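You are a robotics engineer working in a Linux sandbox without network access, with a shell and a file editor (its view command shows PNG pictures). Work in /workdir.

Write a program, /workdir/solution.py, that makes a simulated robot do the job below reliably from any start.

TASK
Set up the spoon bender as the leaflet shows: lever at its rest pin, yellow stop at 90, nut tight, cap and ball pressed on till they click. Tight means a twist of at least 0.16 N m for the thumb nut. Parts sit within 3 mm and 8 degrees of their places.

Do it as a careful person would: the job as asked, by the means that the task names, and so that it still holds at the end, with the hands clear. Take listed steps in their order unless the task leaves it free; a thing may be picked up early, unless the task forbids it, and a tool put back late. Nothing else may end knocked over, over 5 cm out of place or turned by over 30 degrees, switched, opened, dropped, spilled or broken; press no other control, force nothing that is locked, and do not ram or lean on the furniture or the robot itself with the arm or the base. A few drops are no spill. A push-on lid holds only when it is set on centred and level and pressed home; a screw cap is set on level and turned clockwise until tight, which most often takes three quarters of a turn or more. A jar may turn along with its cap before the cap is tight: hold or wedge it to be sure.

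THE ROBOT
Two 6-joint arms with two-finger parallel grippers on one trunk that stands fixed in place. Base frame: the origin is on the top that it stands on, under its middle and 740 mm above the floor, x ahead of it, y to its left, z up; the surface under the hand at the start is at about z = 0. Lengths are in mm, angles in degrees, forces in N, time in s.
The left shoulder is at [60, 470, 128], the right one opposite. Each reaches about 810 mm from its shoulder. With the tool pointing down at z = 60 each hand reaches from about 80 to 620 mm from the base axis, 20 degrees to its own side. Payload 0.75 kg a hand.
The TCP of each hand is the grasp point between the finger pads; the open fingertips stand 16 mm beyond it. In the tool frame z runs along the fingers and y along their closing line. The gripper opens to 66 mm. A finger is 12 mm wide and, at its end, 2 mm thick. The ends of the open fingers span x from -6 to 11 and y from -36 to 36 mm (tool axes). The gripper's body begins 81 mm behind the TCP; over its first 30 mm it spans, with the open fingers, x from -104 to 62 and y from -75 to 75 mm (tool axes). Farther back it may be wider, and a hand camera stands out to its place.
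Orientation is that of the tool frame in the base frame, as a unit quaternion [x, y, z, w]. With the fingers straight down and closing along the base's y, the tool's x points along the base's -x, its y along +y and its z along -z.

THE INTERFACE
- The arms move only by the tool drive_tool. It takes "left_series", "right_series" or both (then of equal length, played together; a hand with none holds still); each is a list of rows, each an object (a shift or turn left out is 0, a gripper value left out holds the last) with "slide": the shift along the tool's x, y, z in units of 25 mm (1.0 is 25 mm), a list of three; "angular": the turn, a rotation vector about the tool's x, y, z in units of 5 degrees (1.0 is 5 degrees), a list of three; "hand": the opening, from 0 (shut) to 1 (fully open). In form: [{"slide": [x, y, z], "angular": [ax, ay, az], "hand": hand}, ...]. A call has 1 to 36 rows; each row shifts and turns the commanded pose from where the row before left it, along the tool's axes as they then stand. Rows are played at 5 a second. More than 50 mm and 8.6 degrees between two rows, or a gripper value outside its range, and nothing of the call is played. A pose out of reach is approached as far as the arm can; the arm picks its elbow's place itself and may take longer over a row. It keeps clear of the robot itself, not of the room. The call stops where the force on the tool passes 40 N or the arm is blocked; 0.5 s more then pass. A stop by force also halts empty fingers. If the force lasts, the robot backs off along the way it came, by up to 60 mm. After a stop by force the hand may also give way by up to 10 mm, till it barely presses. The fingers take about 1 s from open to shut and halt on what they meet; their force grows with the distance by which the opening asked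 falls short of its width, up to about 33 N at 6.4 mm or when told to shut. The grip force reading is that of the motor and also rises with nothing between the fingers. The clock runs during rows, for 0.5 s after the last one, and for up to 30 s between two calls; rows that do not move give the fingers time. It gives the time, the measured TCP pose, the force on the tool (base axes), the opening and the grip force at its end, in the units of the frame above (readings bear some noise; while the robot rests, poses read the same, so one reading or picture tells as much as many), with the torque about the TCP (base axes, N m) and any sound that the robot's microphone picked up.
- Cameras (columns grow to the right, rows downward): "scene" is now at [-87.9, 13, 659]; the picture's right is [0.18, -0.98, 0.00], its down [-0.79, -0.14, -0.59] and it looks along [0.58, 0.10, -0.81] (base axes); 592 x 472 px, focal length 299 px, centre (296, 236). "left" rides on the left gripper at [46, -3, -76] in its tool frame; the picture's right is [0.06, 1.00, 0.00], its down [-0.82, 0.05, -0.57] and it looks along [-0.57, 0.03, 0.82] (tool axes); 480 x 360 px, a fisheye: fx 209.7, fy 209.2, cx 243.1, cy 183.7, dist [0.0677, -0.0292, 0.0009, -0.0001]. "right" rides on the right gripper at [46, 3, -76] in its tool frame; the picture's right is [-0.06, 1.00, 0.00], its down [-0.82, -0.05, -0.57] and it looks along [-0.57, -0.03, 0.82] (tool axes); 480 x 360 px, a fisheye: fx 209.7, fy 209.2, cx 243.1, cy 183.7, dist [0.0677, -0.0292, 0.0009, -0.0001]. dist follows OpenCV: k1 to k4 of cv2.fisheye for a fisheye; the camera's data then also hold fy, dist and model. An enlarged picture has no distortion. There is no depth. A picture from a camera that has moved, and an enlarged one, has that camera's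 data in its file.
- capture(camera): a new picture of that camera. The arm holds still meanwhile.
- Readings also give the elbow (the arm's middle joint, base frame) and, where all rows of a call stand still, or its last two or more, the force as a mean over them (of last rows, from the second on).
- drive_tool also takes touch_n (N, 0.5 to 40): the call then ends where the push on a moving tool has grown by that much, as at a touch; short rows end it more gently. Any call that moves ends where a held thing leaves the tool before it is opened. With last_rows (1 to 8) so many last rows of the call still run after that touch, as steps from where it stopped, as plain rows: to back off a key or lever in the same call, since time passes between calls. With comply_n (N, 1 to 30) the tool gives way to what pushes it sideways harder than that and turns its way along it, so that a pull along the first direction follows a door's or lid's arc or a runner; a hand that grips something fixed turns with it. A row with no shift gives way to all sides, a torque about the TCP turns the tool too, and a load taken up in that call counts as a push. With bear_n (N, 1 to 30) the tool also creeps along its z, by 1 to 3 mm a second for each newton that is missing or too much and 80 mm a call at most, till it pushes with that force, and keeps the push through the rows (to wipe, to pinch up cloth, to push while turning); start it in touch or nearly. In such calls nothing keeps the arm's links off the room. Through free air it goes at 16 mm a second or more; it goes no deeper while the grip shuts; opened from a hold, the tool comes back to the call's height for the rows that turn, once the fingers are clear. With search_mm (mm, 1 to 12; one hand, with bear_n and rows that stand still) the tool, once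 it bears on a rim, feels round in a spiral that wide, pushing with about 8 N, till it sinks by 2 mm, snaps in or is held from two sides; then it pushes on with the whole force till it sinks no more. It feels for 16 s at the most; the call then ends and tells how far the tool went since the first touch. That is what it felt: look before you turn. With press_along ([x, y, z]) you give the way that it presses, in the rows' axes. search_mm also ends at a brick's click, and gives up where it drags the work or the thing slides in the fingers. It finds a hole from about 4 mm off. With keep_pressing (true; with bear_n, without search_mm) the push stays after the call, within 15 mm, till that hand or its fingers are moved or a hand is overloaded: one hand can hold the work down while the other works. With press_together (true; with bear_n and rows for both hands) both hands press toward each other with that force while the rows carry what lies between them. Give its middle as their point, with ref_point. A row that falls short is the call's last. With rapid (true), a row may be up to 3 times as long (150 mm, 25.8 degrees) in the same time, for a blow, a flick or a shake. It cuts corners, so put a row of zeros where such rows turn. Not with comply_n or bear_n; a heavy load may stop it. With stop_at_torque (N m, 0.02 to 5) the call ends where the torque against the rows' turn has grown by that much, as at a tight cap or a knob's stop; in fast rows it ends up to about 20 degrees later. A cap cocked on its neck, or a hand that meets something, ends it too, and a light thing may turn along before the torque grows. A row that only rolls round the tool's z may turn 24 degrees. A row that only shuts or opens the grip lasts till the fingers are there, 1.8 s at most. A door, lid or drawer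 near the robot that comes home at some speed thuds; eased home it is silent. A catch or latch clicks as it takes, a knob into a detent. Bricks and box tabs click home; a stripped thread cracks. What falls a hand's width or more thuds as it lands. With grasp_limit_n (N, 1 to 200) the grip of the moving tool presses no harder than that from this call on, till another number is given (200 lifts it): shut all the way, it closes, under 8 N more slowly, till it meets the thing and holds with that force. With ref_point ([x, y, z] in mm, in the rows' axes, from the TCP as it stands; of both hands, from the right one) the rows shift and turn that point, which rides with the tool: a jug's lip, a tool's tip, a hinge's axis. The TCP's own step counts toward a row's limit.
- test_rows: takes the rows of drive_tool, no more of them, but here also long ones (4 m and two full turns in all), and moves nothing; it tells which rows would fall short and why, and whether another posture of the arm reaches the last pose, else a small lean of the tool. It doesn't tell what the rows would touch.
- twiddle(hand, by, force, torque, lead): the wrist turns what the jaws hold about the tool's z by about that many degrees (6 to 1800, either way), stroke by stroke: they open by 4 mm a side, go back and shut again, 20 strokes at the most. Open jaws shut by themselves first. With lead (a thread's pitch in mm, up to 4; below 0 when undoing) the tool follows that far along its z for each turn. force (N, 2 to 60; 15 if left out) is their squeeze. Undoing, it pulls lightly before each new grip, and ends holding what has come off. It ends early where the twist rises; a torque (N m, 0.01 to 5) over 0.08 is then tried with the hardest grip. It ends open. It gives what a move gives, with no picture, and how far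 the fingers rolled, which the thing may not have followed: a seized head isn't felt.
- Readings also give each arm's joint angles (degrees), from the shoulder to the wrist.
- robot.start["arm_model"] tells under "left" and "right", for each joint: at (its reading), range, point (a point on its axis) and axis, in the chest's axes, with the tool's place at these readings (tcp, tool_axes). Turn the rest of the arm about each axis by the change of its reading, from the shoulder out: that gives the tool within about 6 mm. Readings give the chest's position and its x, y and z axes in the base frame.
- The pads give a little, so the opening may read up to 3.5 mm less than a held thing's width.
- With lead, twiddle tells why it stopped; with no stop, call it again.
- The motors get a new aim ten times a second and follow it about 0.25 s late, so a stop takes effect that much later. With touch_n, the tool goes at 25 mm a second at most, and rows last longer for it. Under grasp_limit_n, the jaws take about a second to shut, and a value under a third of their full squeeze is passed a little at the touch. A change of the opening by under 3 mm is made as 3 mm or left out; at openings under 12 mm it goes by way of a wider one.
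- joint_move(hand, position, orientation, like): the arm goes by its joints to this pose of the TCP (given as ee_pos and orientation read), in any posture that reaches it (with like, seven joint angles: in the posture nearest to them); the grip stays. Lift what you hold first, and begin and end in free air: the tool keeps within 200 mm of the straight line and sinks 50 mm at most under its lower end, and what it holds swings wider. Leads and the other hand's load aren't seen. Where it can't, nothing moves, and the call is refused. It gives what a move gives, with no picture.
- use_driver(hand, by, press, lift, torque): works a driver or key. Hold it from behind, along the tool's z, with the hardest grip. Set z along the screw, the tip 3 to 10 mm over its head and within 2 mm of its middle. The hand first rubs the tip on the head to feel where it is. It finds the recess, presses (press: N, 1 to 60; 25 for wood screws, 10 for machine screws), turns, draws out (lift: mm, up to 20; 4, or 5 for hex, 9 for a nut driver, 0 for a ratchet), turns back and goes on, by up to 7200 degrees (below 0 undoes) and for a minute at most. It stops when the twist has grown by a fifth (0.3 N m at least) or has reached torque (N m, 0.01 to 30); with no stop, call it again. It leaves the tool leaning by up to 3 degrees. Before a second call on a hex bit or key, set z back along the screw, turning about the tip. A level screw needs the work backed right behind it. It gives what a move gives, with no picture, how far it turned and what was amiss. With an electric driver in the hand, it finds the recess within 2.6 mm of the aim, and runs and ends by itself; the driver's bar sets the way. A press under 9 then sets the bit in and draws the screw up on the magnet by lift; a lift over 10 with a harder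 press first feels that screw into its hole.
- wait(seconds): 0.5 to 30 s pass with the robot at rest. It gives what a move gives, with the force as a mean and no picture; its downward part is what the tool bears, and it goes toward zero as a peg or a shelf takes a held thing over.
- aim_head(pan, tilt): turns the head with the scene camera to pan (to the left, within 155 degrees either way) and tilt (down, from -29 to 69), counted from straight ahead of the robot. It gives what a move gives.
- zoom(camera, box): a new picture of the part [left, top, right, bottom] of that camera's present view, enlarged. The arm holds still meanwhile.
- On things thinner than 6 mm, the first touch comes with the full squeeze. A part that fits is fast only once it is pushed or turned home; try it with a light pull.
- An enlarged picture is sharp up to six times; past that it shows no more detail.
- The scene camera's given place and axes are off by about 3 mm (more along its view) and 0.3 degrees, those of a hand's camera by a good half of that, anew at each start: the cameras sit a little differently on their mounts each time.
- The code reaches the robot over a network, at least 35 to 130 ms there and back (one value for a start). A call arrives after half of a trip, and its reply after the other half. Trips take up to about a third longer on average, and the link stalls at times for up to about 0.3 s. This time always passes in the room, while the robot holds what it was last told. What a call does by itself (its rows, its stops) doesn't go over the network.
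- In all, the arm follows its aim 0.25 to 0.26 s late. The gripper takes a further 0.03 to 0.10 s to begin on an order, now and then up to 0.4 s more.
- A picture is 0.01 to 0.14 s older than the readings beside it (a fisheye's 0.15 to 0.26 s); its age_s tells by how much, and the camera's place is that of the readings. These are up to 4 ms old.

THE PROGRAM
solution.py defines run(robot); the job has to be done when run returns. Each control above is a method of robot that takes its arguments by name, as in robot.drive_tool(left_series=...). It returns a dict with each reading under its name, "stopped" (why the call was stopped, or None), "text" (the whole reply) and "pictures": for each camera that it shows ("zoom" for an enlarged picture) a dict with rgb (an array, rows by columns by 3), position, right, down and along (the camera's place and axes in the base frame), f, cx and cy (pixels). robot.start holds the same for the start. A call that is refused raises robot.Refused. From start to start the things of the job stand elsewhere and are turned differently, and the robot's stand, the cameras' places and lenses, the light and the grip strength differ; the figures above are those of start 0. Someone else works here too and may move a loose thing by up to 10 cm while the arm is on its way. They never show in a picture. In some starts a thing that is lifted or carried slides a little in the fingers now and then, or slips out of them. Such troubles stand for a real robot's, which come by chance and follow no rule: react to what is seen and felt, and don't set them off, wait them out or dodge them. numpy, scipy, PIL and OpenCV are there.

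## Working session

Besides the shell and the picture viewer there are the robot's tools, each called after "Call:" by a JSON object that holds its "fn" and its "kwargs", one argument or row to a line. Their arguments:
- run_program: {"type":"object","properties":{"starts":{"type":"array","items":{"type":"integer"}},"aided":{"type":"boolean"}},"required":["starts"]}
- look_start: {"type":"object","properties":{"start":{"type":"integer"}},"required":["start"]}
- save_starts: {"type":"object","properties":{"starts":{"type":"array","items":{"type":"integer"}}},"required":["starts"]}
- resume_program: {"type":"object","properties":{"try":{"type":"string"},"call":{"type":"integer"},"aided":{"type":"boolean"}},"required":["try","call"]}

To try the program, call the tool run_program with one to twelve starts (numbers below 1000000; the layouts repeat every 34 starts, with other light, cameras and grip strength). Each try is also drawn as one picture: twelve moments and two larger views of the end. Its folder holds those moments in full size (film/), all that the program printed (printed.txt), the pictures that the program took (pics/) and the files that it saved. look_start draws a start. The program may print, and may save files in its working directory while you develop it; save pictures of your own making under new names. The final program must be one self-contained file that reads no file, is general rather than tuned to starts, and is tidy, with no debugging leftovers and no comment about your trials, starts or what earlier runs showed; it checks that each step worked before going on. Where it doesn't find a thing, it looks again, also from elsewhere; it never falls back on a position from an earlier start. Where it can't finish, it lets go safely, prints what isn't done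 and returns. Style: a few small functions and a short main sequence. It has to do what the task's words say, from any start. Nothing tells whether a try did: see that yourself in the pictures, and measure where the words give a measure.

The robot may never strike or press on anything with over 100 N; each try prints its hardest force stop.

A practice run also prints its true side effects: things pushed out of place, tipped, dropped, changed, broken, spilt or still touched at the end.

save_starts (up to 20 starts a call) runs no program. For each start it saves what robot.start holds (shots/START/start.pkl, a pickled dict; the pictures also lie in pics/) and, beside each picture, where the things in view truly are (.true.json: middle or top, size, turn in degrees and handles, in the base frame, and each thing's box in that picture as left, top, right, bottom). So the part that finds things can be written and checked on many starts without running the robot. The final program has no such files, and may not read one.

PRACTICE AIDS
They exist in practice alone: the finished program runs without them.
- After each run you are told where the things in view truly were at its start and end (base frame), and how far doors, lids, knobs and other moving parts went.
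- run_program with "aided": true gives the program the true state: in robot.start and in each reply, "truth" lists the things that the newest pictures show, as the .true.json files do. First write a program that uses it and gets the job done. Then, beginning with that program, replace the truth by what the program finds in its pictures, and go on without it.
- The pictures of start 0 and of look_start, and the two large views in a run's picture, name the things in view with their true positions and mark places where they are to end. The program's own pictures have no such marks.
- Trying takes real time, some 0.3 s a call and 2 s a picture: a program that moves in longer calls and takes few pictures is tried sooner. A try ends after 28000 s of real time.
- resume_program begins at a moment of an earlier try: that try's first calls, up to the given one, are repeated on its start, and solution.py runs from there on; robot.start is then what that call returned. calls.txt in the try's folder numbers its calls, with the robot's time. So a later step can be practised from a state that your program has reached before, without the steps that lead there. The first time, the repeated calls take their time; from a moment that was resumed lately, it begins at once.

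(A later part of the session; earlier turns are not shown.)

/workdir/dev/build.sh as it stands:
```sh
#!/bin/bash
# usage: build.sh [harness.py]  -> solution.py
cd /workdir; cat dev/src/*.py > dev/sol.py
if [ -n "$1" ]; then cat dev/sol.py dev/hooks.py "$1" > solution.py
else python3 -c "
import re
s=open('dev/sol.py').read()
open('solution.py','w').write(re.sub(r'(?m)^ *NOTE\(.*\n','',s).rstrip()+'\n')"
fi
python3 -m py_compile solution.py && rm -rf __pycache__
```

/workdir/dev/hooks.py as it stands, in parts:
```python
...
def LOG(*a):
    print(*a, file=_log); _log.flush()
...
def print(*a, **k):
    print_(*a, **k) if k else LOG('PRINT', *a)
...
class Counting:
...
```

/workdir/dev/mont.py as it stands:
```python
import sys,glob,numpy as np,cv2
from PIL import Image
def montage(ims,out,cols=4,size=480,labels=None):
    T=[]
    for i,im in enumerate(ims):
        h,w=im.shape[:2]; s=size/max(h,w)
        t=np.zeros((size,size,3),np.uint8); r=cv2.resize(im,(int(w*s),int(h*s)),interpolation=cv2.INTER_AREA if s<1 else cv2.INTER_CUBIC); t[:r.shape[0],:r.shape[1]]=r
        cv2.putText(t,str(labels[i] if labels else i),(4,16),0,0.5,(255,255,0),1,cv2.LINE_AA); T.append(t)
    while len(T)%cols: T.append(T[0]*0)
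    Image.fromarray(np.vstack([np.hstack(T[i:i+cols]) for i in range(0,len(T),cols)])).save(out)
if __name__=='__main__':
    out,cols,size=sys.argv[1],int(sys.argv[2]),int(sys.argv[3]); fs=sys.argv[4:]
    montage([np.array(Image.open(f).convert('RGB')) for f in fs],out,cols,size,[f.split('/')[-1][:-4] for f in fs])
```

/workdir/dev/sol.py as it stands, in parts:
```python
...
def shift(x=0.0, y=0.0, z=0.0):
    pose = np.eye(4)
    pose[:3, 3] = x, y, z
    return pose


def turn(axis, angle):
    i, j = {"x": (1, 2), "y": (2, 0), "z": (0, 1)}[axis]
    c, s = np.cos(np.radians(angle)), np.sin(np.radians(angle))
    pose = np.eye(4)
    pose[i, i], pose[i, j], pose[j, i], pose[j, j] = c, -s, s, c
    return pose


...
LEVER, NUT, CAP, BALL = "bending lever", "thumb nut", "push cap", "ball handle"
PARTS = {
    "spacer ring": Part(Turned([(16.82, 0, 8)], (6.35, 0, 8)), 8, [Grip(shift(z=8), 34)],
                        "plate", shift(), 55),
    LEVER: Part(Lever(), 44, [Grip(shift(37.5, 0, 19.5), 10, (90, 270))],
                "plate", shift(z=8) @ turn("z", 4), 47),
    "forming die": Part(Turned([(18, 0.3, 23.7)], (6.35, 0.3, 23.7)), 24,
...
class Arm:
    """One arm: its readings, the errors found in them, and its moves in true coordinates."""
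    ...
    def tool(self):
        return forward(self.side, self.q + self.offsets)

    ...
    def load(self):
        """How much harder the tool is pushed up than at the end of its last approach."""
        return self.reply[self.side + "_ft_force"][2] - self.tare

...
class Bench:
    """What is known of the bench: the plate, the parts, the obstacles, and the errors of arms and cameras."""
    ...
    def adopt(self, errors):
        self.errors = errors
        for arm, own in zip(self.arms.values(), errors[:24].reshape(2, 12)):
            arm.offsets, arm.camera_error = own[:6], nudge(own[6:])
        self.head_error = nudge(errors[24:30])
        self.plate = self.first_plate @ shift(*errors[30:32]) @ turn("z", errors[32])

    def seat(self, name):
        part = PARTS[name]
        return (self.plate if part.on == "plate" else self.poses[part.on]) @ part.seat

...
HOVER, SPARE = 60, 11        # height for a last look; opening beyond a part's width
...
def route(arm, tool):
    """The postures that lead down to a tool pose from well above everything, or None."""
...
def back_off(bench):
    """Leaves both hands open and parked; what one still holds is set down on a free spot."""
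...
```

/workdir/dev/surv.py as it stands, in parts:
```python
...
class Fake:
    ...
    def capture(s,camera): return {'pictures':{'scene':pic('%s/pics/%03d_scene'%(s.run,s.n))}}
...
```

Call:
{"fn": "run_program", "kwargs": {
  "starts": [145,147,149,151,154,155]
}}

```text
start 145: the program ran to its end; ended at 1134 s after 748 calls; force stops 0; side effects: none; picture: runs/046_start145/film.png
truly, at the start (base frame, mm): spacer ring middle [212.0, 308.0, 4.0], turned -16.0 degrees; bending lever middle [330.0, -72.0, 22.0], turned -5.0 degrees; forming die middle [353.0, 340.0, 12.0], turned 25.0 degrees; roller middle [287.0, 258.0, 12.0], turned -83.0 degrees; tall stop middle [520.0, -116.0, 29.0], turned 162.0 degrees; angle stop middle [344.0, -150.0, 25.0], turned -81.0 degrees; thumb nut middle [271.0, 333.0, 12.0], turned -5.0 degrees; push cap middle [146.0, -10.0, 8.0], turned 75.0 degrees; ball handle middle [154.0, -166.0, 15.0], turned -140.0 degrees; leaflet middle [574.0, -540.0, 133.0], turned -90.0 degrees; long tube middle [330.0, -340.0, 10.0], turned 0.0 degrees; long tube middle [350.0, -280.0, 10.0], turned 0.0 degrees; short tube middle [430.0, -220.0, 10.0], turned 0.0 degrees; short tube middle [310.0, -220.0, 10.0], turned 0.0 degrees; clamp bar middle [320.0, -740.0, 6.0], turned -90.0 degrees; locating stop middle [392.0, -807.0, 29.0], turned -90.0 degrees
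truly, at the end (base frame, mm): spacer ring middle [275.0, 130.0, 34.0], turned 45.0 degrees; bending lever middle [275.0, 58.0, 60.0], turned -90.0 degrees; forming die middle [275.0, 130.0, 60.0], turned -125.0 degrees; roller middle [275.0, 92.0, 60.0], turned 37.0 degrees; tall stop middle [239.0, 172.0, 43.0], turned 73.0 degrees; angle stop middle [336.0, 152.0, 35.0], turned -141.0 degrees; thumb nut middle [275.0, 130.0, 85.0], turned -31.0 degrees; push cap middle [275.0, 93.0, 81.0], turned -138.0 degrees; ball handle middle [275.0, -15.0, 73.0], turned 143.0 degrees; long tube middle [330.0, -340.0, 10.0], turned 0.0 degrees; long tube middle [350.0, -280.0, 10.0], turned 0.0 degrees; short tube middle [310.0, -220.0, 10.0], turned 0.0 degrees; leaflet middle [574.0, -540.0, 133.0], turned -90.0 degrees; short tube middle [430.0, -220.0, 10.0], turned 0.0 degrees; short stop rack middle [364.0, -148.0, 10.0], turned -80.0 degrees; clamp bar middle [320.0, -740.0, 6.0], turned -90.0 degrees
the grip missed the push cap
The spoon bender is set up.

start 147: the program ran to its end; ended at 1301 s after 794 calls; force stops 0; side effects: none; picture: runs/046_start147/film.png
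truly, at the start (base frame, mm): spacer ring middle [248.0, 285.0, 4.0], turned -93.0 degrees; bending lever middle [355.0, -44.0, 22.0], turned -2.0 degrees; forming die middle [401.0, 337.0, 12.0], turned -166.0 degrees; roller middle [170.0, 301.0, 12.0], turned -116.0 degrees; tall stop middle [400.0, -150.0, 33.0], turned -106.0 degrees; angle stop middle [352.0, -137.0, 25.0], turned -106.0 degrees; thumb nut middle [371.0, 245.0, 12.0], turned 165.0 degrees; push cap middle [232.0, -172.0, 8.0], turned 5.0 degrees; ball handle middle [167.0, -34.0, 15.0], turned 2.0 degrees; leaflet middle [574.0, -540.0, 133.0], turned -90.0 degrees; long tube middle [330.0, -340.0, 10.0], turned 0.0 degrees; long tube middle [350.0, -280.0, 10.0], turned 0.0 degrees; short tube middle [430.0, -220.0, 10.0], turned 0.0 degrees; short tube middle [310.0, -220.0, 10.0], turned 0.0 degrees; clamp bar middle [320.0, -740.0, 6.0], turned -90.0 degrees; leaflet middle [559.0, 100.0, 133.0], turned -90.0 degrees
truly, at the end (base frame, mm): spacer ring middle [275.0, 130.0, 34.0], turned -91.0 degrees; bending lever middle [274.0, 59.0, 60.0], turned -91.0 degrees; forming die middle [275.0, 130.0, 60.0], turned 72.0 degrees; roller middle [275.0, 93.0, 60.0], turned 155.0 degrees; tall stop middle [239.0, 172.0, 43.0], turned -11.0 degrees; angle stop middle [336.0, 152.0, 35.0], turned 15.0 degrees; thumb nut middle [275.0, 130.0, 85.0], turned 24.0 degrees; push cap middle [275.0, 93.0, 81.0], turned -25.0 degrees; ball handle middle [274.0, -15.0, 73.0], turned 136.0 degrees; long tube middle [330.0, -340.0, 10.0], turned 0.0 degrees; long tube middle [350.0, -280.0, 10.0], turned 0.0 degrees; short tube middle [310.0, -220.0, 10.0], turned 0.0 degrees; leaflet middle [574.0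, -540.0, 133.0], turned -90.0 degrees; short tube middle [430.0, -220.0, 10.0], turned 0.0 degrees; short stop rack middle [370.0, -149.0, 10.0], turned -105.0 degrees; clamp bar middle [320.0, -740.0, 6.0], turned -90.0 degrees
the grip missed the roller
the roller is not where it was seen
The spoon bender is set up.

start 149: the program ran to its end; ended at 1178 s after 744 calls; force stops 0; side effects: none; picture: runs/046_start149/film.png
truly, at the start (base frame, mm): spacer ring middle [332.0, 277.0, 4.0], turned 141.0 degrees; bending lever middle [216.0, -94.0, 22.0], turned 2.0 degrees; forming die middle [328.0, 411.0, 12.0], turned -30.0 degrees; roller middle [393.0, 138.0, 12.0], turned -16.0 degrees; tall stop middle [508.0, -188.0, 29.0], turned -13.0 degrees; angle stop middle [273.0, -158.0, 21.0], turned 87.0 degrees; thumb nut middle [431.0, 352.0, 12.0], turned 78.0 degrees; push cap middle [327.0, -171.0, 8.0], turned 40.0 degrees; ball handle middle [393.0, 38.0, 15.0], turned 101.0 degrees; short stop rack middle [410.0, -140.0, 10.0], turned -90.0 degrees; short tube middle [310.0, -220.0, 10.0], turned 0.0 degrees; leaflet middle [562.0, 59.0, 133.0], turned -90.0 degrees; short tube middle [430.0, -220.0, 10.0], turned 0.0 degrees; long tube middle [350.0, -280.0, 10.0], turned 0.0 degrees; long tube middle [330.0, -340.0, 10.0], turned 0.0 degrees
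truly, at the end (base frame, mm): spacer ring middle [275.0, 130.0, 34.0], turned 83.0 degrees; bending lever middle [275.0, 58.0, 60.0], turned -90.0 degrees; forming die middle [275.0, 130.0, 60.0], turned 121.0 degrees; roller middle [275.0, 93.0, 60.0], turned -105.0 degrees; tall stop middle [239.0, 172.0, 43.0], turned -40.0 degrees; angle stop middle [336.0, 152.0, 35.0], turned 178.0 degrees; thumb nut middle [275.0, 130.0, 85.0], turned 54.0 degrees; push cap middle [275.0, 93.0, 81.0], turned -107.0 degrees; ball handle middle [275.0, -15.0, 73.0], turned 50.0 degrees; long tube middle [330.0, -340.0, 10.0], turned 0.0 degrees; long tube middle [350.0, -280.0, 10.0], turned 0.0 degrees; short tube middle [310.0, -220.0, 10.0], turned 0.0 degrees; leaflet middle [574.0, -540.0, 133.0], turned -90.0 degrees; short tube middle [430.0, -220.0, 10.0], turned 0.0 degrees; clamp bar middle [320.0, -740.0, 6.0], turned -90.0 degrees; short stop rack middle [410.0, -140.0, 10.0], turned -90.0 degrees
The spoon bender is set up.

start 151: the program ran to its end; ended at 1309 s after 816 calls; force stops 0; side effects: none; picture: runs/046_start151/film.png
truly, at the start (base frame, mm): spacer ring middle [400.0, 112.0, 4.0], turned 50.0 degrees; bending lever middle [286.0, -53.0, 22.0], turned 2.0 degrees; forming die middle [377.0, 286.0, 12.0], turned -13.0 degrees; roller middle [245.0, 357.0, 12.0], turned -31.0 degrees; tall stop middle [526.0, -157.0, 29.0], turned 85.0 degrees; angle stop middle [326.0, -155.0, 21.0], turned 138.0 degrees; thumb nut middle [353.0, 384.0, 12.0], turned 129.0 degrees; push cap middle [212.0, -97.0, 8.0], turned -74.0 degrees; ball handle middle [165.0, 106.0, 15.0], turned 119.0 degrees; short stop rack middle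 [410.0, -140.0, 10.0], turned -90.0 degrees; short tube middle [310.0, -220.0, 10.0], turned 0.0 degrees; leaflet middle [559.0, 100.0, 133.0], turned -90.0 degrees; short tube middle [430.0, -220.0, 10.0], turned 0.0 degrees; long tube middle [350.0, -280.0, 10.0], turned 0.0 degrees; long tube middle [330.0, -340.0, 10.0], turned 0.0 degrees
truly, at the end (base frame, mm): spacer ring middle [275.0, 130.0, 34.0], turned -105.0 degrees; bending lever middle [275.0, 58.0, 60.0], turned -90.0 degrees; forming die middle [275.0, 130.0, 60.0], turned -103.0 degrees; roller middle [275.0, 93.0, 60.0], turned -31.0 degrees; tall stop middle [239.0, 172.0, 43.0], turned -4.0 degrees; angle stop middle [336.0, 152.0, 35.0], turned 1.0 degrees; thumb nut middle [275.0, 130.0, 85.0], turned -102.0 degrees; push cap middle [275.0, 93.0, 81.0], turned -102.0 degrees; ball handle middle [275.0, -15.0, 73.0], turned 141.0 degrees; long tube middle [330.0, -340.0, 10.0], turned 0.0 degrees; long tube middle [350.0, -280.0, 10.0], turned 0.0 degrees; short tube middle [310.0, -220.0, 10.0], turned 0.0 degrees; leaflet middle [574.0, -540.0, 133.0], turned -90.0 degrees; short tube middle [430.0, -220.0, 10.0], turned 0.0 degrees; clamp bar middle [320.0, -740.0, 6.0], turned -90.0 degrees; short stop rack middle [410.0, -140.0, 10.0], turned -90.0 degrees
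the part slipped out of the fingers
the part slipped out of the fingers
The spoon bender is set up.

start 154: the program ran to its end; ended at 990 s after 660 calls; force stops 0; side effects: none; picture: runs/046_start154/film.png
truly, at the start (base frame, mm): spacer ring middle [247.0, 392.0, 4.0], turned -110.0 degrees; bending lever middle [266.0, 49.0, 22.0], turned -6.0 degrees; forming die middle [151.0, 291.0, 12.0], turned 75.0 degrees; roller middle [306.0, 364.0, 12.0], turned 63.0 degrees; tall stop middle [398.0, 26.0, 29.0], turned -120.0 degrees; angle stop middle [297.0, -67.0, 21.0], turned 105.0 degrees; thumb nut middle [384.0, 419.0, 12.0], turned 24.0 degrees; push cap middle [285.0, -26.0, 8.0], turned 12.0 degrees; ball handle middle [407.0, 194.0, 15.0], turned -51.0 degrees; leaflet middle [574.0, -440.0, 133.0], turned -90.0 degrees; clamp bar middle [320.0, -640.0, 6.0], turned -90.0 degrees; locating stop middle [392.0, -707.0, 29.0], turned -90.0 degrees; locating stop middle [448.0, -707.0, 29.0], turned -90.0 degrees; long tube middle [330.0, -240.0, 10.0], turned 0.0 degrees; square stop rack middle [420.0, -735.0, 12.0], turned -90.0 degrees; locating stop middle [392.0, -763.0, 29.0], turned -90.0 degrees
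truly, at the end (base frame, mm): spacer ring middle [275.0, 230.0, 34.0], turned -170.0 degrees; bending lever middle [274.0, 159.0, 60.0], turned -91.0 degrees; forming die middle [275.0, 230.0, 60.0], turned -16.0 degrees; roller middle [274.0, 193.0, 60.0], turned -147.0 degrees; tall stop middle [239.0, 272.0, 43.0], turned -119.0 degrees; angle stop middle [336.0, 252.0, 35.0], turned 75.0 degrees; thumb nut middle [275.0, 230.0, 85.0], turned -21.0 degrees; push cap middle [274.0, 193.0, 81.0], turned 11.0 degrees; ball handle middle [273.0, 85.0, 73.0], turned 90.0 degrees; leaflet middle [574.0, -440.0, 133.0], turned -90.0 degrees; long tube middle [330.0, -240.0, 10.0], turned 0.0 degrees; clamp bar middle [320.0, -640.0, 6.0], turned -90.0 degrees; locating stop middle [392.0, -707.0, 29.0], turned -90.0 degrees; long tube middle [350.0, -180.0, 10.0], turned 0.0 degrees; locating stop middle [448.0, -707.0, 29.0], turned -90.0 degrees; leaflet middle [559.0, 200.0, 133.0], turned -90.0 degrees
the grip missed the thumb nut
The spoon bender is set up.

start 155: the program ran to its end; ended at 1184 s after 733 calls; force stops 0; side effects: none; picture: runs/046_start155/film.png
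truly, at the start (base frame, mm): spacer ring middle [105.0, 11.0, 4.0], turned 168.0 degrees; bending lever middle [306.0, -65.0, 22.0], turned 0.0 degrees; forming die middle [377.0, 292.0, 12.0], turned -41.0 degrees; roller middle [427.0, -58.0, 12.0], turned -10.0 degrees; tall stop middle [551.0, -146.0, 29.0], turned -23.0 degrees; angle stop middle [321.0, -121.0, 21.0], turned 69.0 degrees; thumb nut middle [202.0, 279.0, 12.0], turned 48.0 degrees; push cap middle [276.0, -124.0, 8.0], turned 36.0 degrees; ball handle middle [410.0, 65.0, 15.0], turned 67.0 degrees; short stop rack middle [410.0, -140.0, 10.0], turned -90.0 degrees; short tube middle [310.0, -220.0, 10.0], turned 0.0 degrees; leaflet middle [560.0, 112.0, 133.0], turned -90.0 degrees; short tube middle [430.0, -220.0, 10.0], turned 0.0 degrees; long tube middle [350.0, -280.0, 10.0], turned 0.0 degrees; long tube middle [330.0, -340.0, 10.0], turned 0.0 degrees
truly, at the end (base frame, mm): spacer ring middle [275.0, 130.0, 34.0], turned -69.0 degrees; bending lever middle [274.0, 58.0, 60.0], turned -91.0 degrees; forming die middle [275.0, 130.0, 60.0], turned 77.0 degrees; roller middle [275.0, 93.0, 60.0], turned -72.0 degrees; tall stop middle [551.0, -146.0, 29.0], turned -23.0 degrees; angle stop middle [321.0, -121.0, 21.0], turned 69.0 degrees; thumb nut middle [275.0, 130.0, 85.0], turned 121.0 degrees; push cap middle [275.0, 93.0, 81.0], turned 158.0 degrees; ball handle middle [387.0, -372.0, 15.0], turned 132.0 degrees; long tube middle [330.0, -340.0, 10.0], turned 0.0 degrees; long tube middle [350.0, -280.0, 10.0], turned 0.0 degrees; short tube middle [310.0, -220.0, 10.0], turned 0.0 degrees; leaflet middle [574.0, -540.0, 133.0], turned -90.0 degrees; short tube middle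 [430.0, -220.0, 10.0], turned 0.0 degrees; short stop rack middle [410.0, -140.0, 10.0], turned -90.0 degrees; clamp bar middle [320.0, -740.0, 6.0], turned -90.0 degrees
the part slipped out of the fingers
the ball handle is not where it should be in the hand
the fingers met something beside the ball handle
the fingers met something beside the ball handle
the fingers met something beside the ball handle
the fingers met something beside the ball handle
the fingers met something beside the ball handle
the fingers met something beside the ball handle
the fingers met something beside the ball handle
the fingers met something beside the ball handle
Not done: ball handle, angle stop, tall stop
```

```bash
cd /workdir; cd runs/046_start155; python3 - <<'EOF'
import glob,json
fs=sorted(glob.glob('pics/*.json'),key=lambda f:int(f.split('/')[1].split('_')[0]))
for f in fs:
    n=int(f.split('/')[1].split('_')[0]); d=json.load(open(f))
    if n>440 and (d['position'][2]<330 or 'scene' in f): print(n,'S' if 'scene' in f else [round(v) for v in d['position']],end='; ')
EOF
```

```text
444 [128, -32, 139]; 447 [257, 43, 220]; 448 [257, 43, 220]; 449 [257, 43, 220]; 463 [259, 45, 219]; 464 [259, 45, 219]; 480 [262, 42, 217]; 481 [262, 42, 217]; 486 [369, 79, 162]; 501 [369, 88, 132]; 510 [244, 17, 224]; 511 [244, 17, 224]; 514 S; 523 [107, -139, 114]; 539 [114, -139, 102]; 544 [158, -69, 188]; 572 S; 581 [388, -385, 176]; 597 [219, -24, 222]; 598 [218, -24, 222]; 601 S; 610 [386, -384, 174]; 624 S; 633 [389, -382, 179]; 648 [234, 8, 222]; 649 [234, 8, 222]; 652 S; 661 [388, -384, 176]; 675 S; 684 [388, -380, 175]; 699 [296, 9, 230]; 700 [296, 9, 230]; 703 S; 712 [385, -386, 175]; 729 S; 738 [394, -379, 179]; 754 [233, 9, 219]; 755 [233, 9, 219]; 758 S; 767 [386, -382, 174]; 
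```

View /workdir/runs/046_start155/film.png

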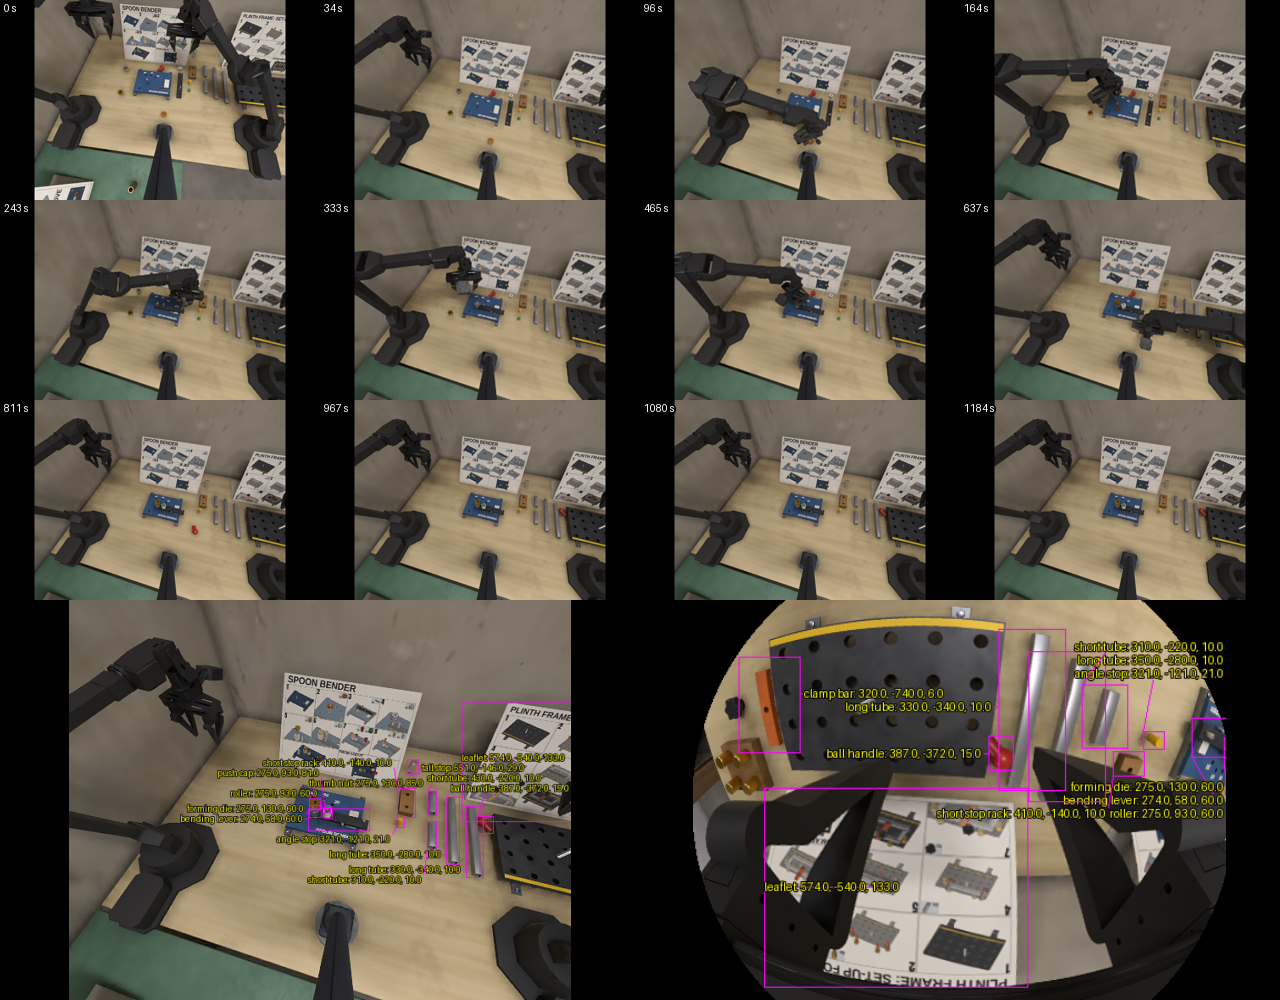

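```bash
cd /workdir/runs/046_start155; sed -n 538,573p calls.txt | tr '\n' ';'; cd pics; python3 /workdir/dev/mont.py /workdir/view/m.png 4 380 501_zoom.png 514_scene.png 523_zoom.png 539_zoom.png 544_zoom.png 572_scene.png 581_zoom.png 738_zoom.png
```

```text
538 913.4 s drive_tool;539 914.4 s drive_tool;540 915.4 s drive_tool;541 916.4 s drive_tool;542 917.4 s drive_tool;543 918.4 s drive_tool;544 919.4 s drive_tool;545 920.8 s drive_tool;546 923.2 s drive_tool;547 925.2 s drive_tool;548 926.5 s drive_tool;549 932.0 s drive_tool;550 932.1 s zoom;551 932.2 s zoom;552 935.1 s drive_tool;553 938.5 s drive_tool;554 938.6 s capture;555 938.7 s zoom;556 938.7 s zoom;557 938.8 s zoom;558 939.0 s zoom;559 939.0 s zoom;560 939.1 s zoom;561 942.9 s drive_tool;562 946.3 s drive_tool;563 946.4 s zoom;564 951.7 s drive_tool;565 952.7 s drive_tool;566 953.7 s drive_tool;567 954.6 s drive_tool;568 955.6 s drive_tool;569 956.6 s drive_tool;570 957.6 s drive_tool;571 958.6 s drive_tool;572 959.6 s drive_tool;573 961.0 s drive_tool;
```

View /workdir/view/m.png

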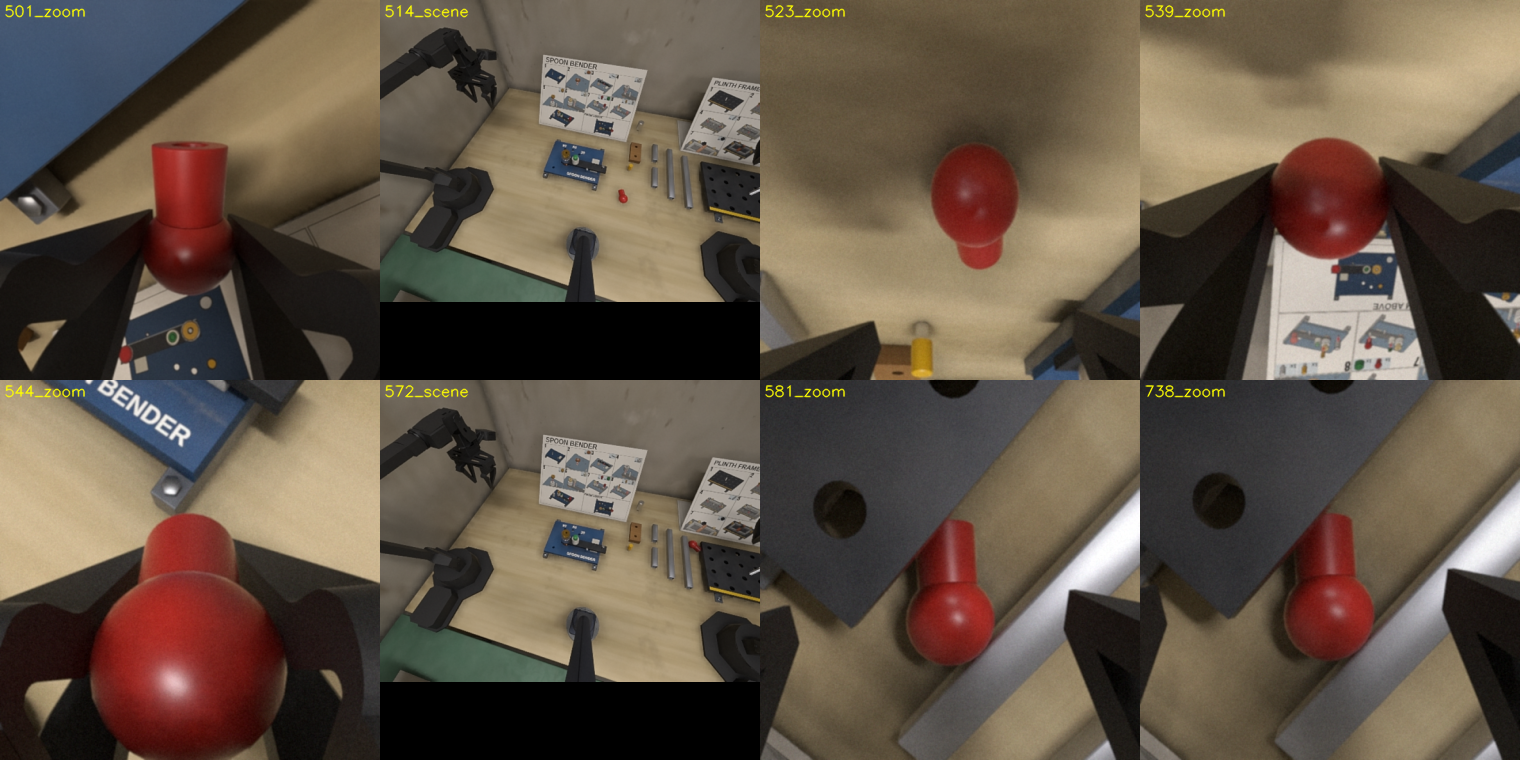

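```bash
cd /workdir; sed -n 519,552p runs/046_start155/calls.txt | tr '\n' ';'; cat > dev/x155.py <<'EOF'
def started(robot):
    robot = Counting(robot)
    l = robot.capture(camera='left'); r = robot.capture(camera='right')
    robot.start = dict(r, pictures={'left': l['pictures']['left'], 'right': r['pictures']['right']})
    return robot
def mounted(b):
    for name in list(PARTS)[:6]:
        b.poses[name] = b.seat(name) @ turn('z', -4 * (name == LEVER)); b.loose.remove(name)
_d2 = Arm.drive
def _d3(self, rows, aim, **o):
    r = _d2(self, rows, aim, **o); LOG('D', self.side[0], self.tool[:3, 3].round(), 'w', self.width, self.reply.get('heard'), r); return r
def run(robot):
    robot = started(robot); b = Bench(robot); Arm.drive = _d3
    b.first_plate = shift(275, 130, 30) @ turn('z', -90); b.adopt(b.errors); mounted(b)
    for arm in b.arms.values(): arm.shut = arm.width < 40; LOG(arm.side, arm.width, arm.tool[:3, 3])
    arm = next(a for a in b.arms.values() if a.shut)
    arm.way_up = route(arm, shift(z=-HOVER) @ arm.tool)[2::-1]
    back_off(b); robot.wait(seconds=3); robot.capture(camera='scene')
EOF
dev/build.sh dev/x155.py
```

```text
519 886.7 s drive_tool;520 887.9 s drive_tool;521 890.1 s drive_tool;522 892.2 s drive_tool;523 895.9 s drive_tool;524 897.2 s drive_tool;525 897.3 s capture;526 897.4 s zoom;527 897.5 s zoom;528 897.6 s zoom;529 897.7 s zoom;530 897.8 s zoom;531 897.9 s zoom;532 901.9 s drive_tool;533 905.3 s drive_tool;534 905.4 s zoom;535 910.5 s drive_tool;536 911.5 s drive_tool;537 912.4 s drive_tool;538 913.4 s drive_tool;539 914.4 s drive_tool;540 915.4 s drive_tool;541 916.4 s drive_tool;542 917.4 s drive_tool;543 918.4 s drive_tool;544 919.4 s drive_tool;545 920.8 s drive_tool;546 923.2 s drive_tool;547 925.2 s drive_tool;548 926.5 s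 drive_tool;549 932.0 s drive_tool;550 932.1 s zoom;551 932.2 s zoom;552 935.1 s drive_tool;
```

```bash
cd /workdir; sed -n 490,519p runs/046_start155/calls.txt | tr '\n' ';'
```

```text
490 842.2 s drive_tool;491 843.4 s drive_tool;492 845.2 s drive_tool;493 845.2 s zoom;494 848.4 s drive_tool;495 856.2 s drive_tool;496 857.6 s drive_tool;497 857.7 s zoom;498 859.2 s drive_tool;499 862.0 s drive_tool;500 867.4 s drive_tool;501 868.4 s drive_tool;502 869.6 s drive_tool;503 870.6 s drive_tool;504 871.8 s drive_tool;505 872.8 s drive_tool;506 873.8 s drive_tool;507 874.8 s drive_tool;508 875.8 s drive_tool;509 876.8 s drive_tool;510 877.8 s drive_tool;511 878.8 s drive_tool;512 879.8 s drive_tool;513 880.8 s drive_tool;514 881.7 s drive_tool;515 882.7 s drive_tool;516 883.8 s drive_tool;517 884.7 s drive_tool;518 885.7 s drive_tool;519 886.7 s drive_tool;
```

Call:
{"fn": "resume_program", "kwargs": {
  "try": "046_start155",
  "call": 497
}}

```text
start 155: the program crashed; ended at 858 s after 2 calls; force stops 0; side effects: bender ball is still touched; picture: runs/047_start155/film.png
truly, at the start (base frame, mm): spacer ring middle [105.0, 11.0, 4.0], turned 168.0 degrees; bending lever middle [306.0, -65.0, 22.0], turned 0.0 degrees; forming die middle [377.0, 292.0, 12.0], turned -41.0 degrees; roller middle [427.0, -58.0, 12.0], turned -10.0 degrees; tall stop middle [551.0, -146.0, 29.0], turned -23.0 degrees; angle stop middle [321.0, -121.0, 21.0], turned 69.0 degrees; thumb nut middle [202.0, 279.0, 12.0], turned 48.0 degrees; push cap middle [276.0, -124.0, 8.0], turned 36.0 degrees; ball handle middle [410.0, 65.0, 15.0], turned 67.0 degrees; short stop rack middle [410.0, -140.0, 10.0], turned -90.0 degrees; short tube middle [310.0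, -220.0, 10.0], turned 0.0 degrees; leaflet middle [560.0, 112.0, 133.0], turned -90.0 degrees; short tube middle [430.0, -220.0, 10.0], turned 0.0 degrees; long tube middle [350.0, -280.0, 10.0], turned 0.0 degrees; long tube middle [330.0, -340.0, 10.0], turned 0.0 degrees
truly, at the end (base frame, mm): spacer ring middle [275.0, 130.0, 34.0], turned -69.0 degrees; bending lever middle [274.0, 58.0, 60.0], turned -91.0 degrees; forming die middle [275.0, 130.0, 60.0], turned 77.0 degrees; roller middle [275.0, 93.0, 60.0], turned -72.0 degrees; tall stop middle [551.0, -146.0, 29.0], turned -23.0 degrees; angle stop middle [321.0, -121.0, 21.0], turned 69.0 degrees; thumb nut middle [275.0, 130.0, 85.0], turned 121.0 degrees; push cap middle [275.0, 93.0, 81.0], turned 158.0 degrees; ball handle middle [150.0, -64.0, 127.0], turned 146.0 degrees; short tube middle [310.0, -220.0, 10.0], turned 0.0 degrees; short stop rack middle [410.0, -140.0, 10.0], turned -90.0 degrees; long tube middle [350.0, -280.0, 10.0], turned 0.0 degrees; short tube middle [430.0, -220.0, 10.0], turned 0.0 degrees; long tube middle [330.0, -340.0, 10.0], turned 0.0 degrees; leaflet middle [560.0, 112.0, 133.0], turned -90.0 degrees
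Traceback (most recent call last):
  File "solution.py", line 1637, in run
    robot = started(robot); b = Bench(robot); Arm.drive = _d3
                                ~~~~~^^^^^^^
  File "solution.py", line 614, in __init__
    self.arms = {side: Arm(robot, side) for side in ("left", "right")}
                       ~~~^^^^^^^^^^^^^
  File "solution.py", line 458, in __init__
    self.read(robot.start)
    ~~~~~~~~~^^^^^^^^^^^^^
  File "solution.py", line 464, in read
    self.reply, self.width = reply, reply[self.side + "_gripper_width"]
                                    ~~~~~^^^^^^^^^^^^^^^^^^^^^^^^^^^^^^
KeyError: 'left_gripper_width'
```

```bash
cd /workdir; sed -i "s/robot.start = dict(r, pictures/robot.start = dict(robot.wait(seconds=0.5), pictures/" dev/x155.py; dev/build.sh dev/x155.py
```

```text
(no output)
```

Call:
{"fn": "resume_program", "kwargs": {
  "try": "046_start155",
  "call": 497
}}

```text
start 155: the program ran to its end; ended at 902 s after 32 calls; force stops 0; side effects: none; picture: runs/048_start155/film.png
truly, at the start (base frame, mm): spacer ring middle [105.0, 11.0, 4.0], turned 168.0 degrees; bending lever middle [306.0, -65.0, 22.0], turned 0.0 degrees; forming die middle [377.0, 292.0, 12.0], turned -41.0 degrees; roller middle [427.0, -58.0, 12.0], turned -10.0 degrees; tall stop middle [551.0, -146.0, 29.0], turned -23.0 degrees; angle stop middle [321.0, -121.0, 21.0], turned 69.0 degrees; thumb nut middle [202.0, 279.0, 12.0], turned 48.0 degrees; push cap middle [276.0, -124.0, 8.0], turned 36.0 degrees; ball handle middle [410.0, 65.0, 15.0], turned 67.0 degrees; short stop rack middle [410.0, -140.0, 10.0], turned -90.0 degrees; short tube middle [310.0, -220.0, 10.0], turned 0.0 degrees; leaflet middle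 [560.0, 112.0, 133.0], turned -90.0 degrees; short tube middle [430.0, -220.0, 10.0], turned 0.0 degrees; long tube middle [350.0, -280.0, 10.0], turned 0.0 degrees; long tube middle [330.0, -340.0, 10.0], turned 0.0 degrees
truly, at the end (base frame, mm): spacer ring middle [275.0, 130.0, 34.0], turned -69.0 degrees; bending lever middle [274.0, 58.0, 60.0], turned -91.0 degrees; forming die middle [275.0, 130.0, 60.0], turned 77.0 degrees; roller middle [275.0, 93.0, 60.0], turned -72.0 degrees; tall stop middle [551.0, -146.0, 29.0], turned -23.0 degrees; angle stop middle [321.0, -121.0, 21.0], turned 69.0 degrees; thumb nut middle [275.0, 130.0, 85.0], turned 121.0 degrees; push cap middle [275.0, 93.0, 81.0], turned 158.0 degrees; ball handle middle [159.0, -63.0, 25.0], turned 9.0 degrees; long tube middle [330.0, -340.0, 10.0], turned 0.0 degrees; long tube middle [350.0, -280.0, 10.0], turned 0.0 degrees; short tube middle [310.0, -220.0, 10.0], turned 0.0 degrees; leaflet middle [574.0, -540.0, 133.0], turned -90.0 degrees; short tube middle [430.0, -220.0, 10.0], turned 0.0 degrees; clamp bar middle [320.0, -740.0, 6.0], turned -90.0 degrees; short stop rack middle [410.0, -140.0, 10.0], turned -90.0 degrees
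```

```bash
cd /workdir; d=$(ls -d runs/04[89]_start155 | tail -1); head -2 $d/log.txt; tail -12 $d/log.txt
```

```text
left 66.1 [314.03 438.09 243.57]
right 20.5 [166.11 -61.33 100.06]
D r [164. -50.  45.] w 20.5 None None
D r [165. -50.  41.] w 20.5 None None
D r [165. -50.  36.] w 20.5 None None
D r [165. -50.  31.] w 20.5 None None
D r [165. -50.  26.] w 20.5 None None
D r [165. -50.  23.] w 20.5 None None
D r [165. -50.  20.] w 20.5 None None
D r [170. -52.  19.] w 31.1 None None
D r [167. -52.  98.] w 31.5 None None
D r [ 143. -127.  203.] w 31.5 None None
D r [ 306. -432.  246.] w 31.5 None None
D r [ 305. -433.  246.] w 66.1 None None
```

```bash
cd /workdir; cat > solution.py <<'EOF'
def run(robot):
    r = robot.wait(seconds=0.5)
    print(r["right_ee_pos"], r["right_gripper_width"])
    robot.capture(camera="right")
EOF
```

```text
(no output)
```

Call:
{"fn": "resume_program", "kwargs": {
  "try": "046_start155",
  "call": 523
}}

```text
start 155: the program ran to its end; ended at 897 s after 2 calls; force stops 0; side effects: none; picture: runs/049_start155/film.png
truly, at the start (base frame, mm): spacer ring middle [105.0, 11.0, 4.0], turned 168.0 degrees; bending lever middle [306.0, -65.0, 22.0], turned 0.0 degrees; forming die middle [377.0, 292.0, 12.0], turned -41.0 degrees; roller middle [427.0, -58.0, 12.0], turned -10.0 degrees; tall stop middle [551.0, -146.0, 29.0], turned -23.0 degrees; angle stop middle [321.0, -121.0, 21.0], turned 69.0 degrees; thumb nut middle [202.0, 279.0, 12.0], turned 48.0 degrees; push cap middle [276.0, -124.0, 8.0], turned 36.0 degrees; ball handle middle [410.0, 65.0, 15.0], turned 67.0 degrees; short stop rack middle [410.0, -140.0, 10.0], turned -90.0 degrees; short tube middle [310.0, -220.0, 10.0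], turned 0.0 degrees; leaflet middle [560.0, 112.0, 133.0], turned -90.0 degrees; short tube middle [430.0, -220.0, 10.0], turned 0.0 degrees; long tube middle [350.0, -280.0, 10.0], turned 0.0 degrees; long tube middle [330.0, -340.0, 10.0], turned 0.0 degrees
truly, at the end (base frame, mm): spacer ring middle [275.0, 130.0, 34.0], turned -69.0 degrees; bending lever middle [274.0, 58.0, 60.0], turned -91.0 degrees; forming die middle [275.0, 130.0, 60.0], turned 77.0 degrees; roller middle [275.0, 93.0, 60.0], turned -72.0 degrees; tall stop middle [551.0, -146.0, 29.0], turned -23.0 degrees; angle stop middle [321.0, -121.0, 21.0], turned 69.0 degrees; thumb nut middle [275.0, 130.0, 85.0], turned 121.0 degrees; push cap middle [275.0, 93.0, 81.0], turned 158.0 degrees; ball handle middle [170.0, -43.0, 15.0], turned -13.0 degrees; long tube middle [330.0, -340.0, 10.0], turned 0.0 degrees; long tube middle [350.0, -280.0, 10.0], turned 0.0 degrees; short tube middle [310.0, -220.0, 10.0], turned 0.0 degrees; leaflet middle [574.0, -540.0, 133.0], turned -90.0 degrees; short tube middle [430.0, -220.0, 10.0], turned 0.0 degrees; clamp bar middle [320.0, -740.0, 6.0], turned -90.0 degrees; short stop rack middle [410.0, -140.0, 10.0], turned -90.0 degrees
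[298.4, -432.0, 246.1] 31.5
```

```bash
cd /workdir; cp dev/final3.py solution.py; python3 - <<'EOF'
import json,numpy as np,cv2
from PIL import Image
out=[]
for f in ['572_scene','575_zoom','578_zoom','601_scene','604_zoom','607_zoom']:
    p='runs/046_start155/pics/'+f; d=json.load(open(p+'.json')); im=np.array(Image.open(p+'.png').convert('RGB')); r,g,b=np.moveaxis(im.astype(float),2,0)
    P=np.array([385,-372,15.])-d['position']; z=P@d['along']; u=P@d['right']/z*d['f']+d['cx']; v=P@d['down']/z*d['f']+d['cy']; h=int(90*d['f']/z)
    c=cv2.getRectSubPix(im,(2*h,2*h),(u,v)); out.append(cv2.resize(c,(260,260),interpolation=cv2.INTER_CUBIC))
    cv2.putText(out[-1],f,(2,14),0,.5,(255,255,0))
Image.fromarray(np.hstack(out)).save('view/m.png')
EOF
```

```text
(no output)
```

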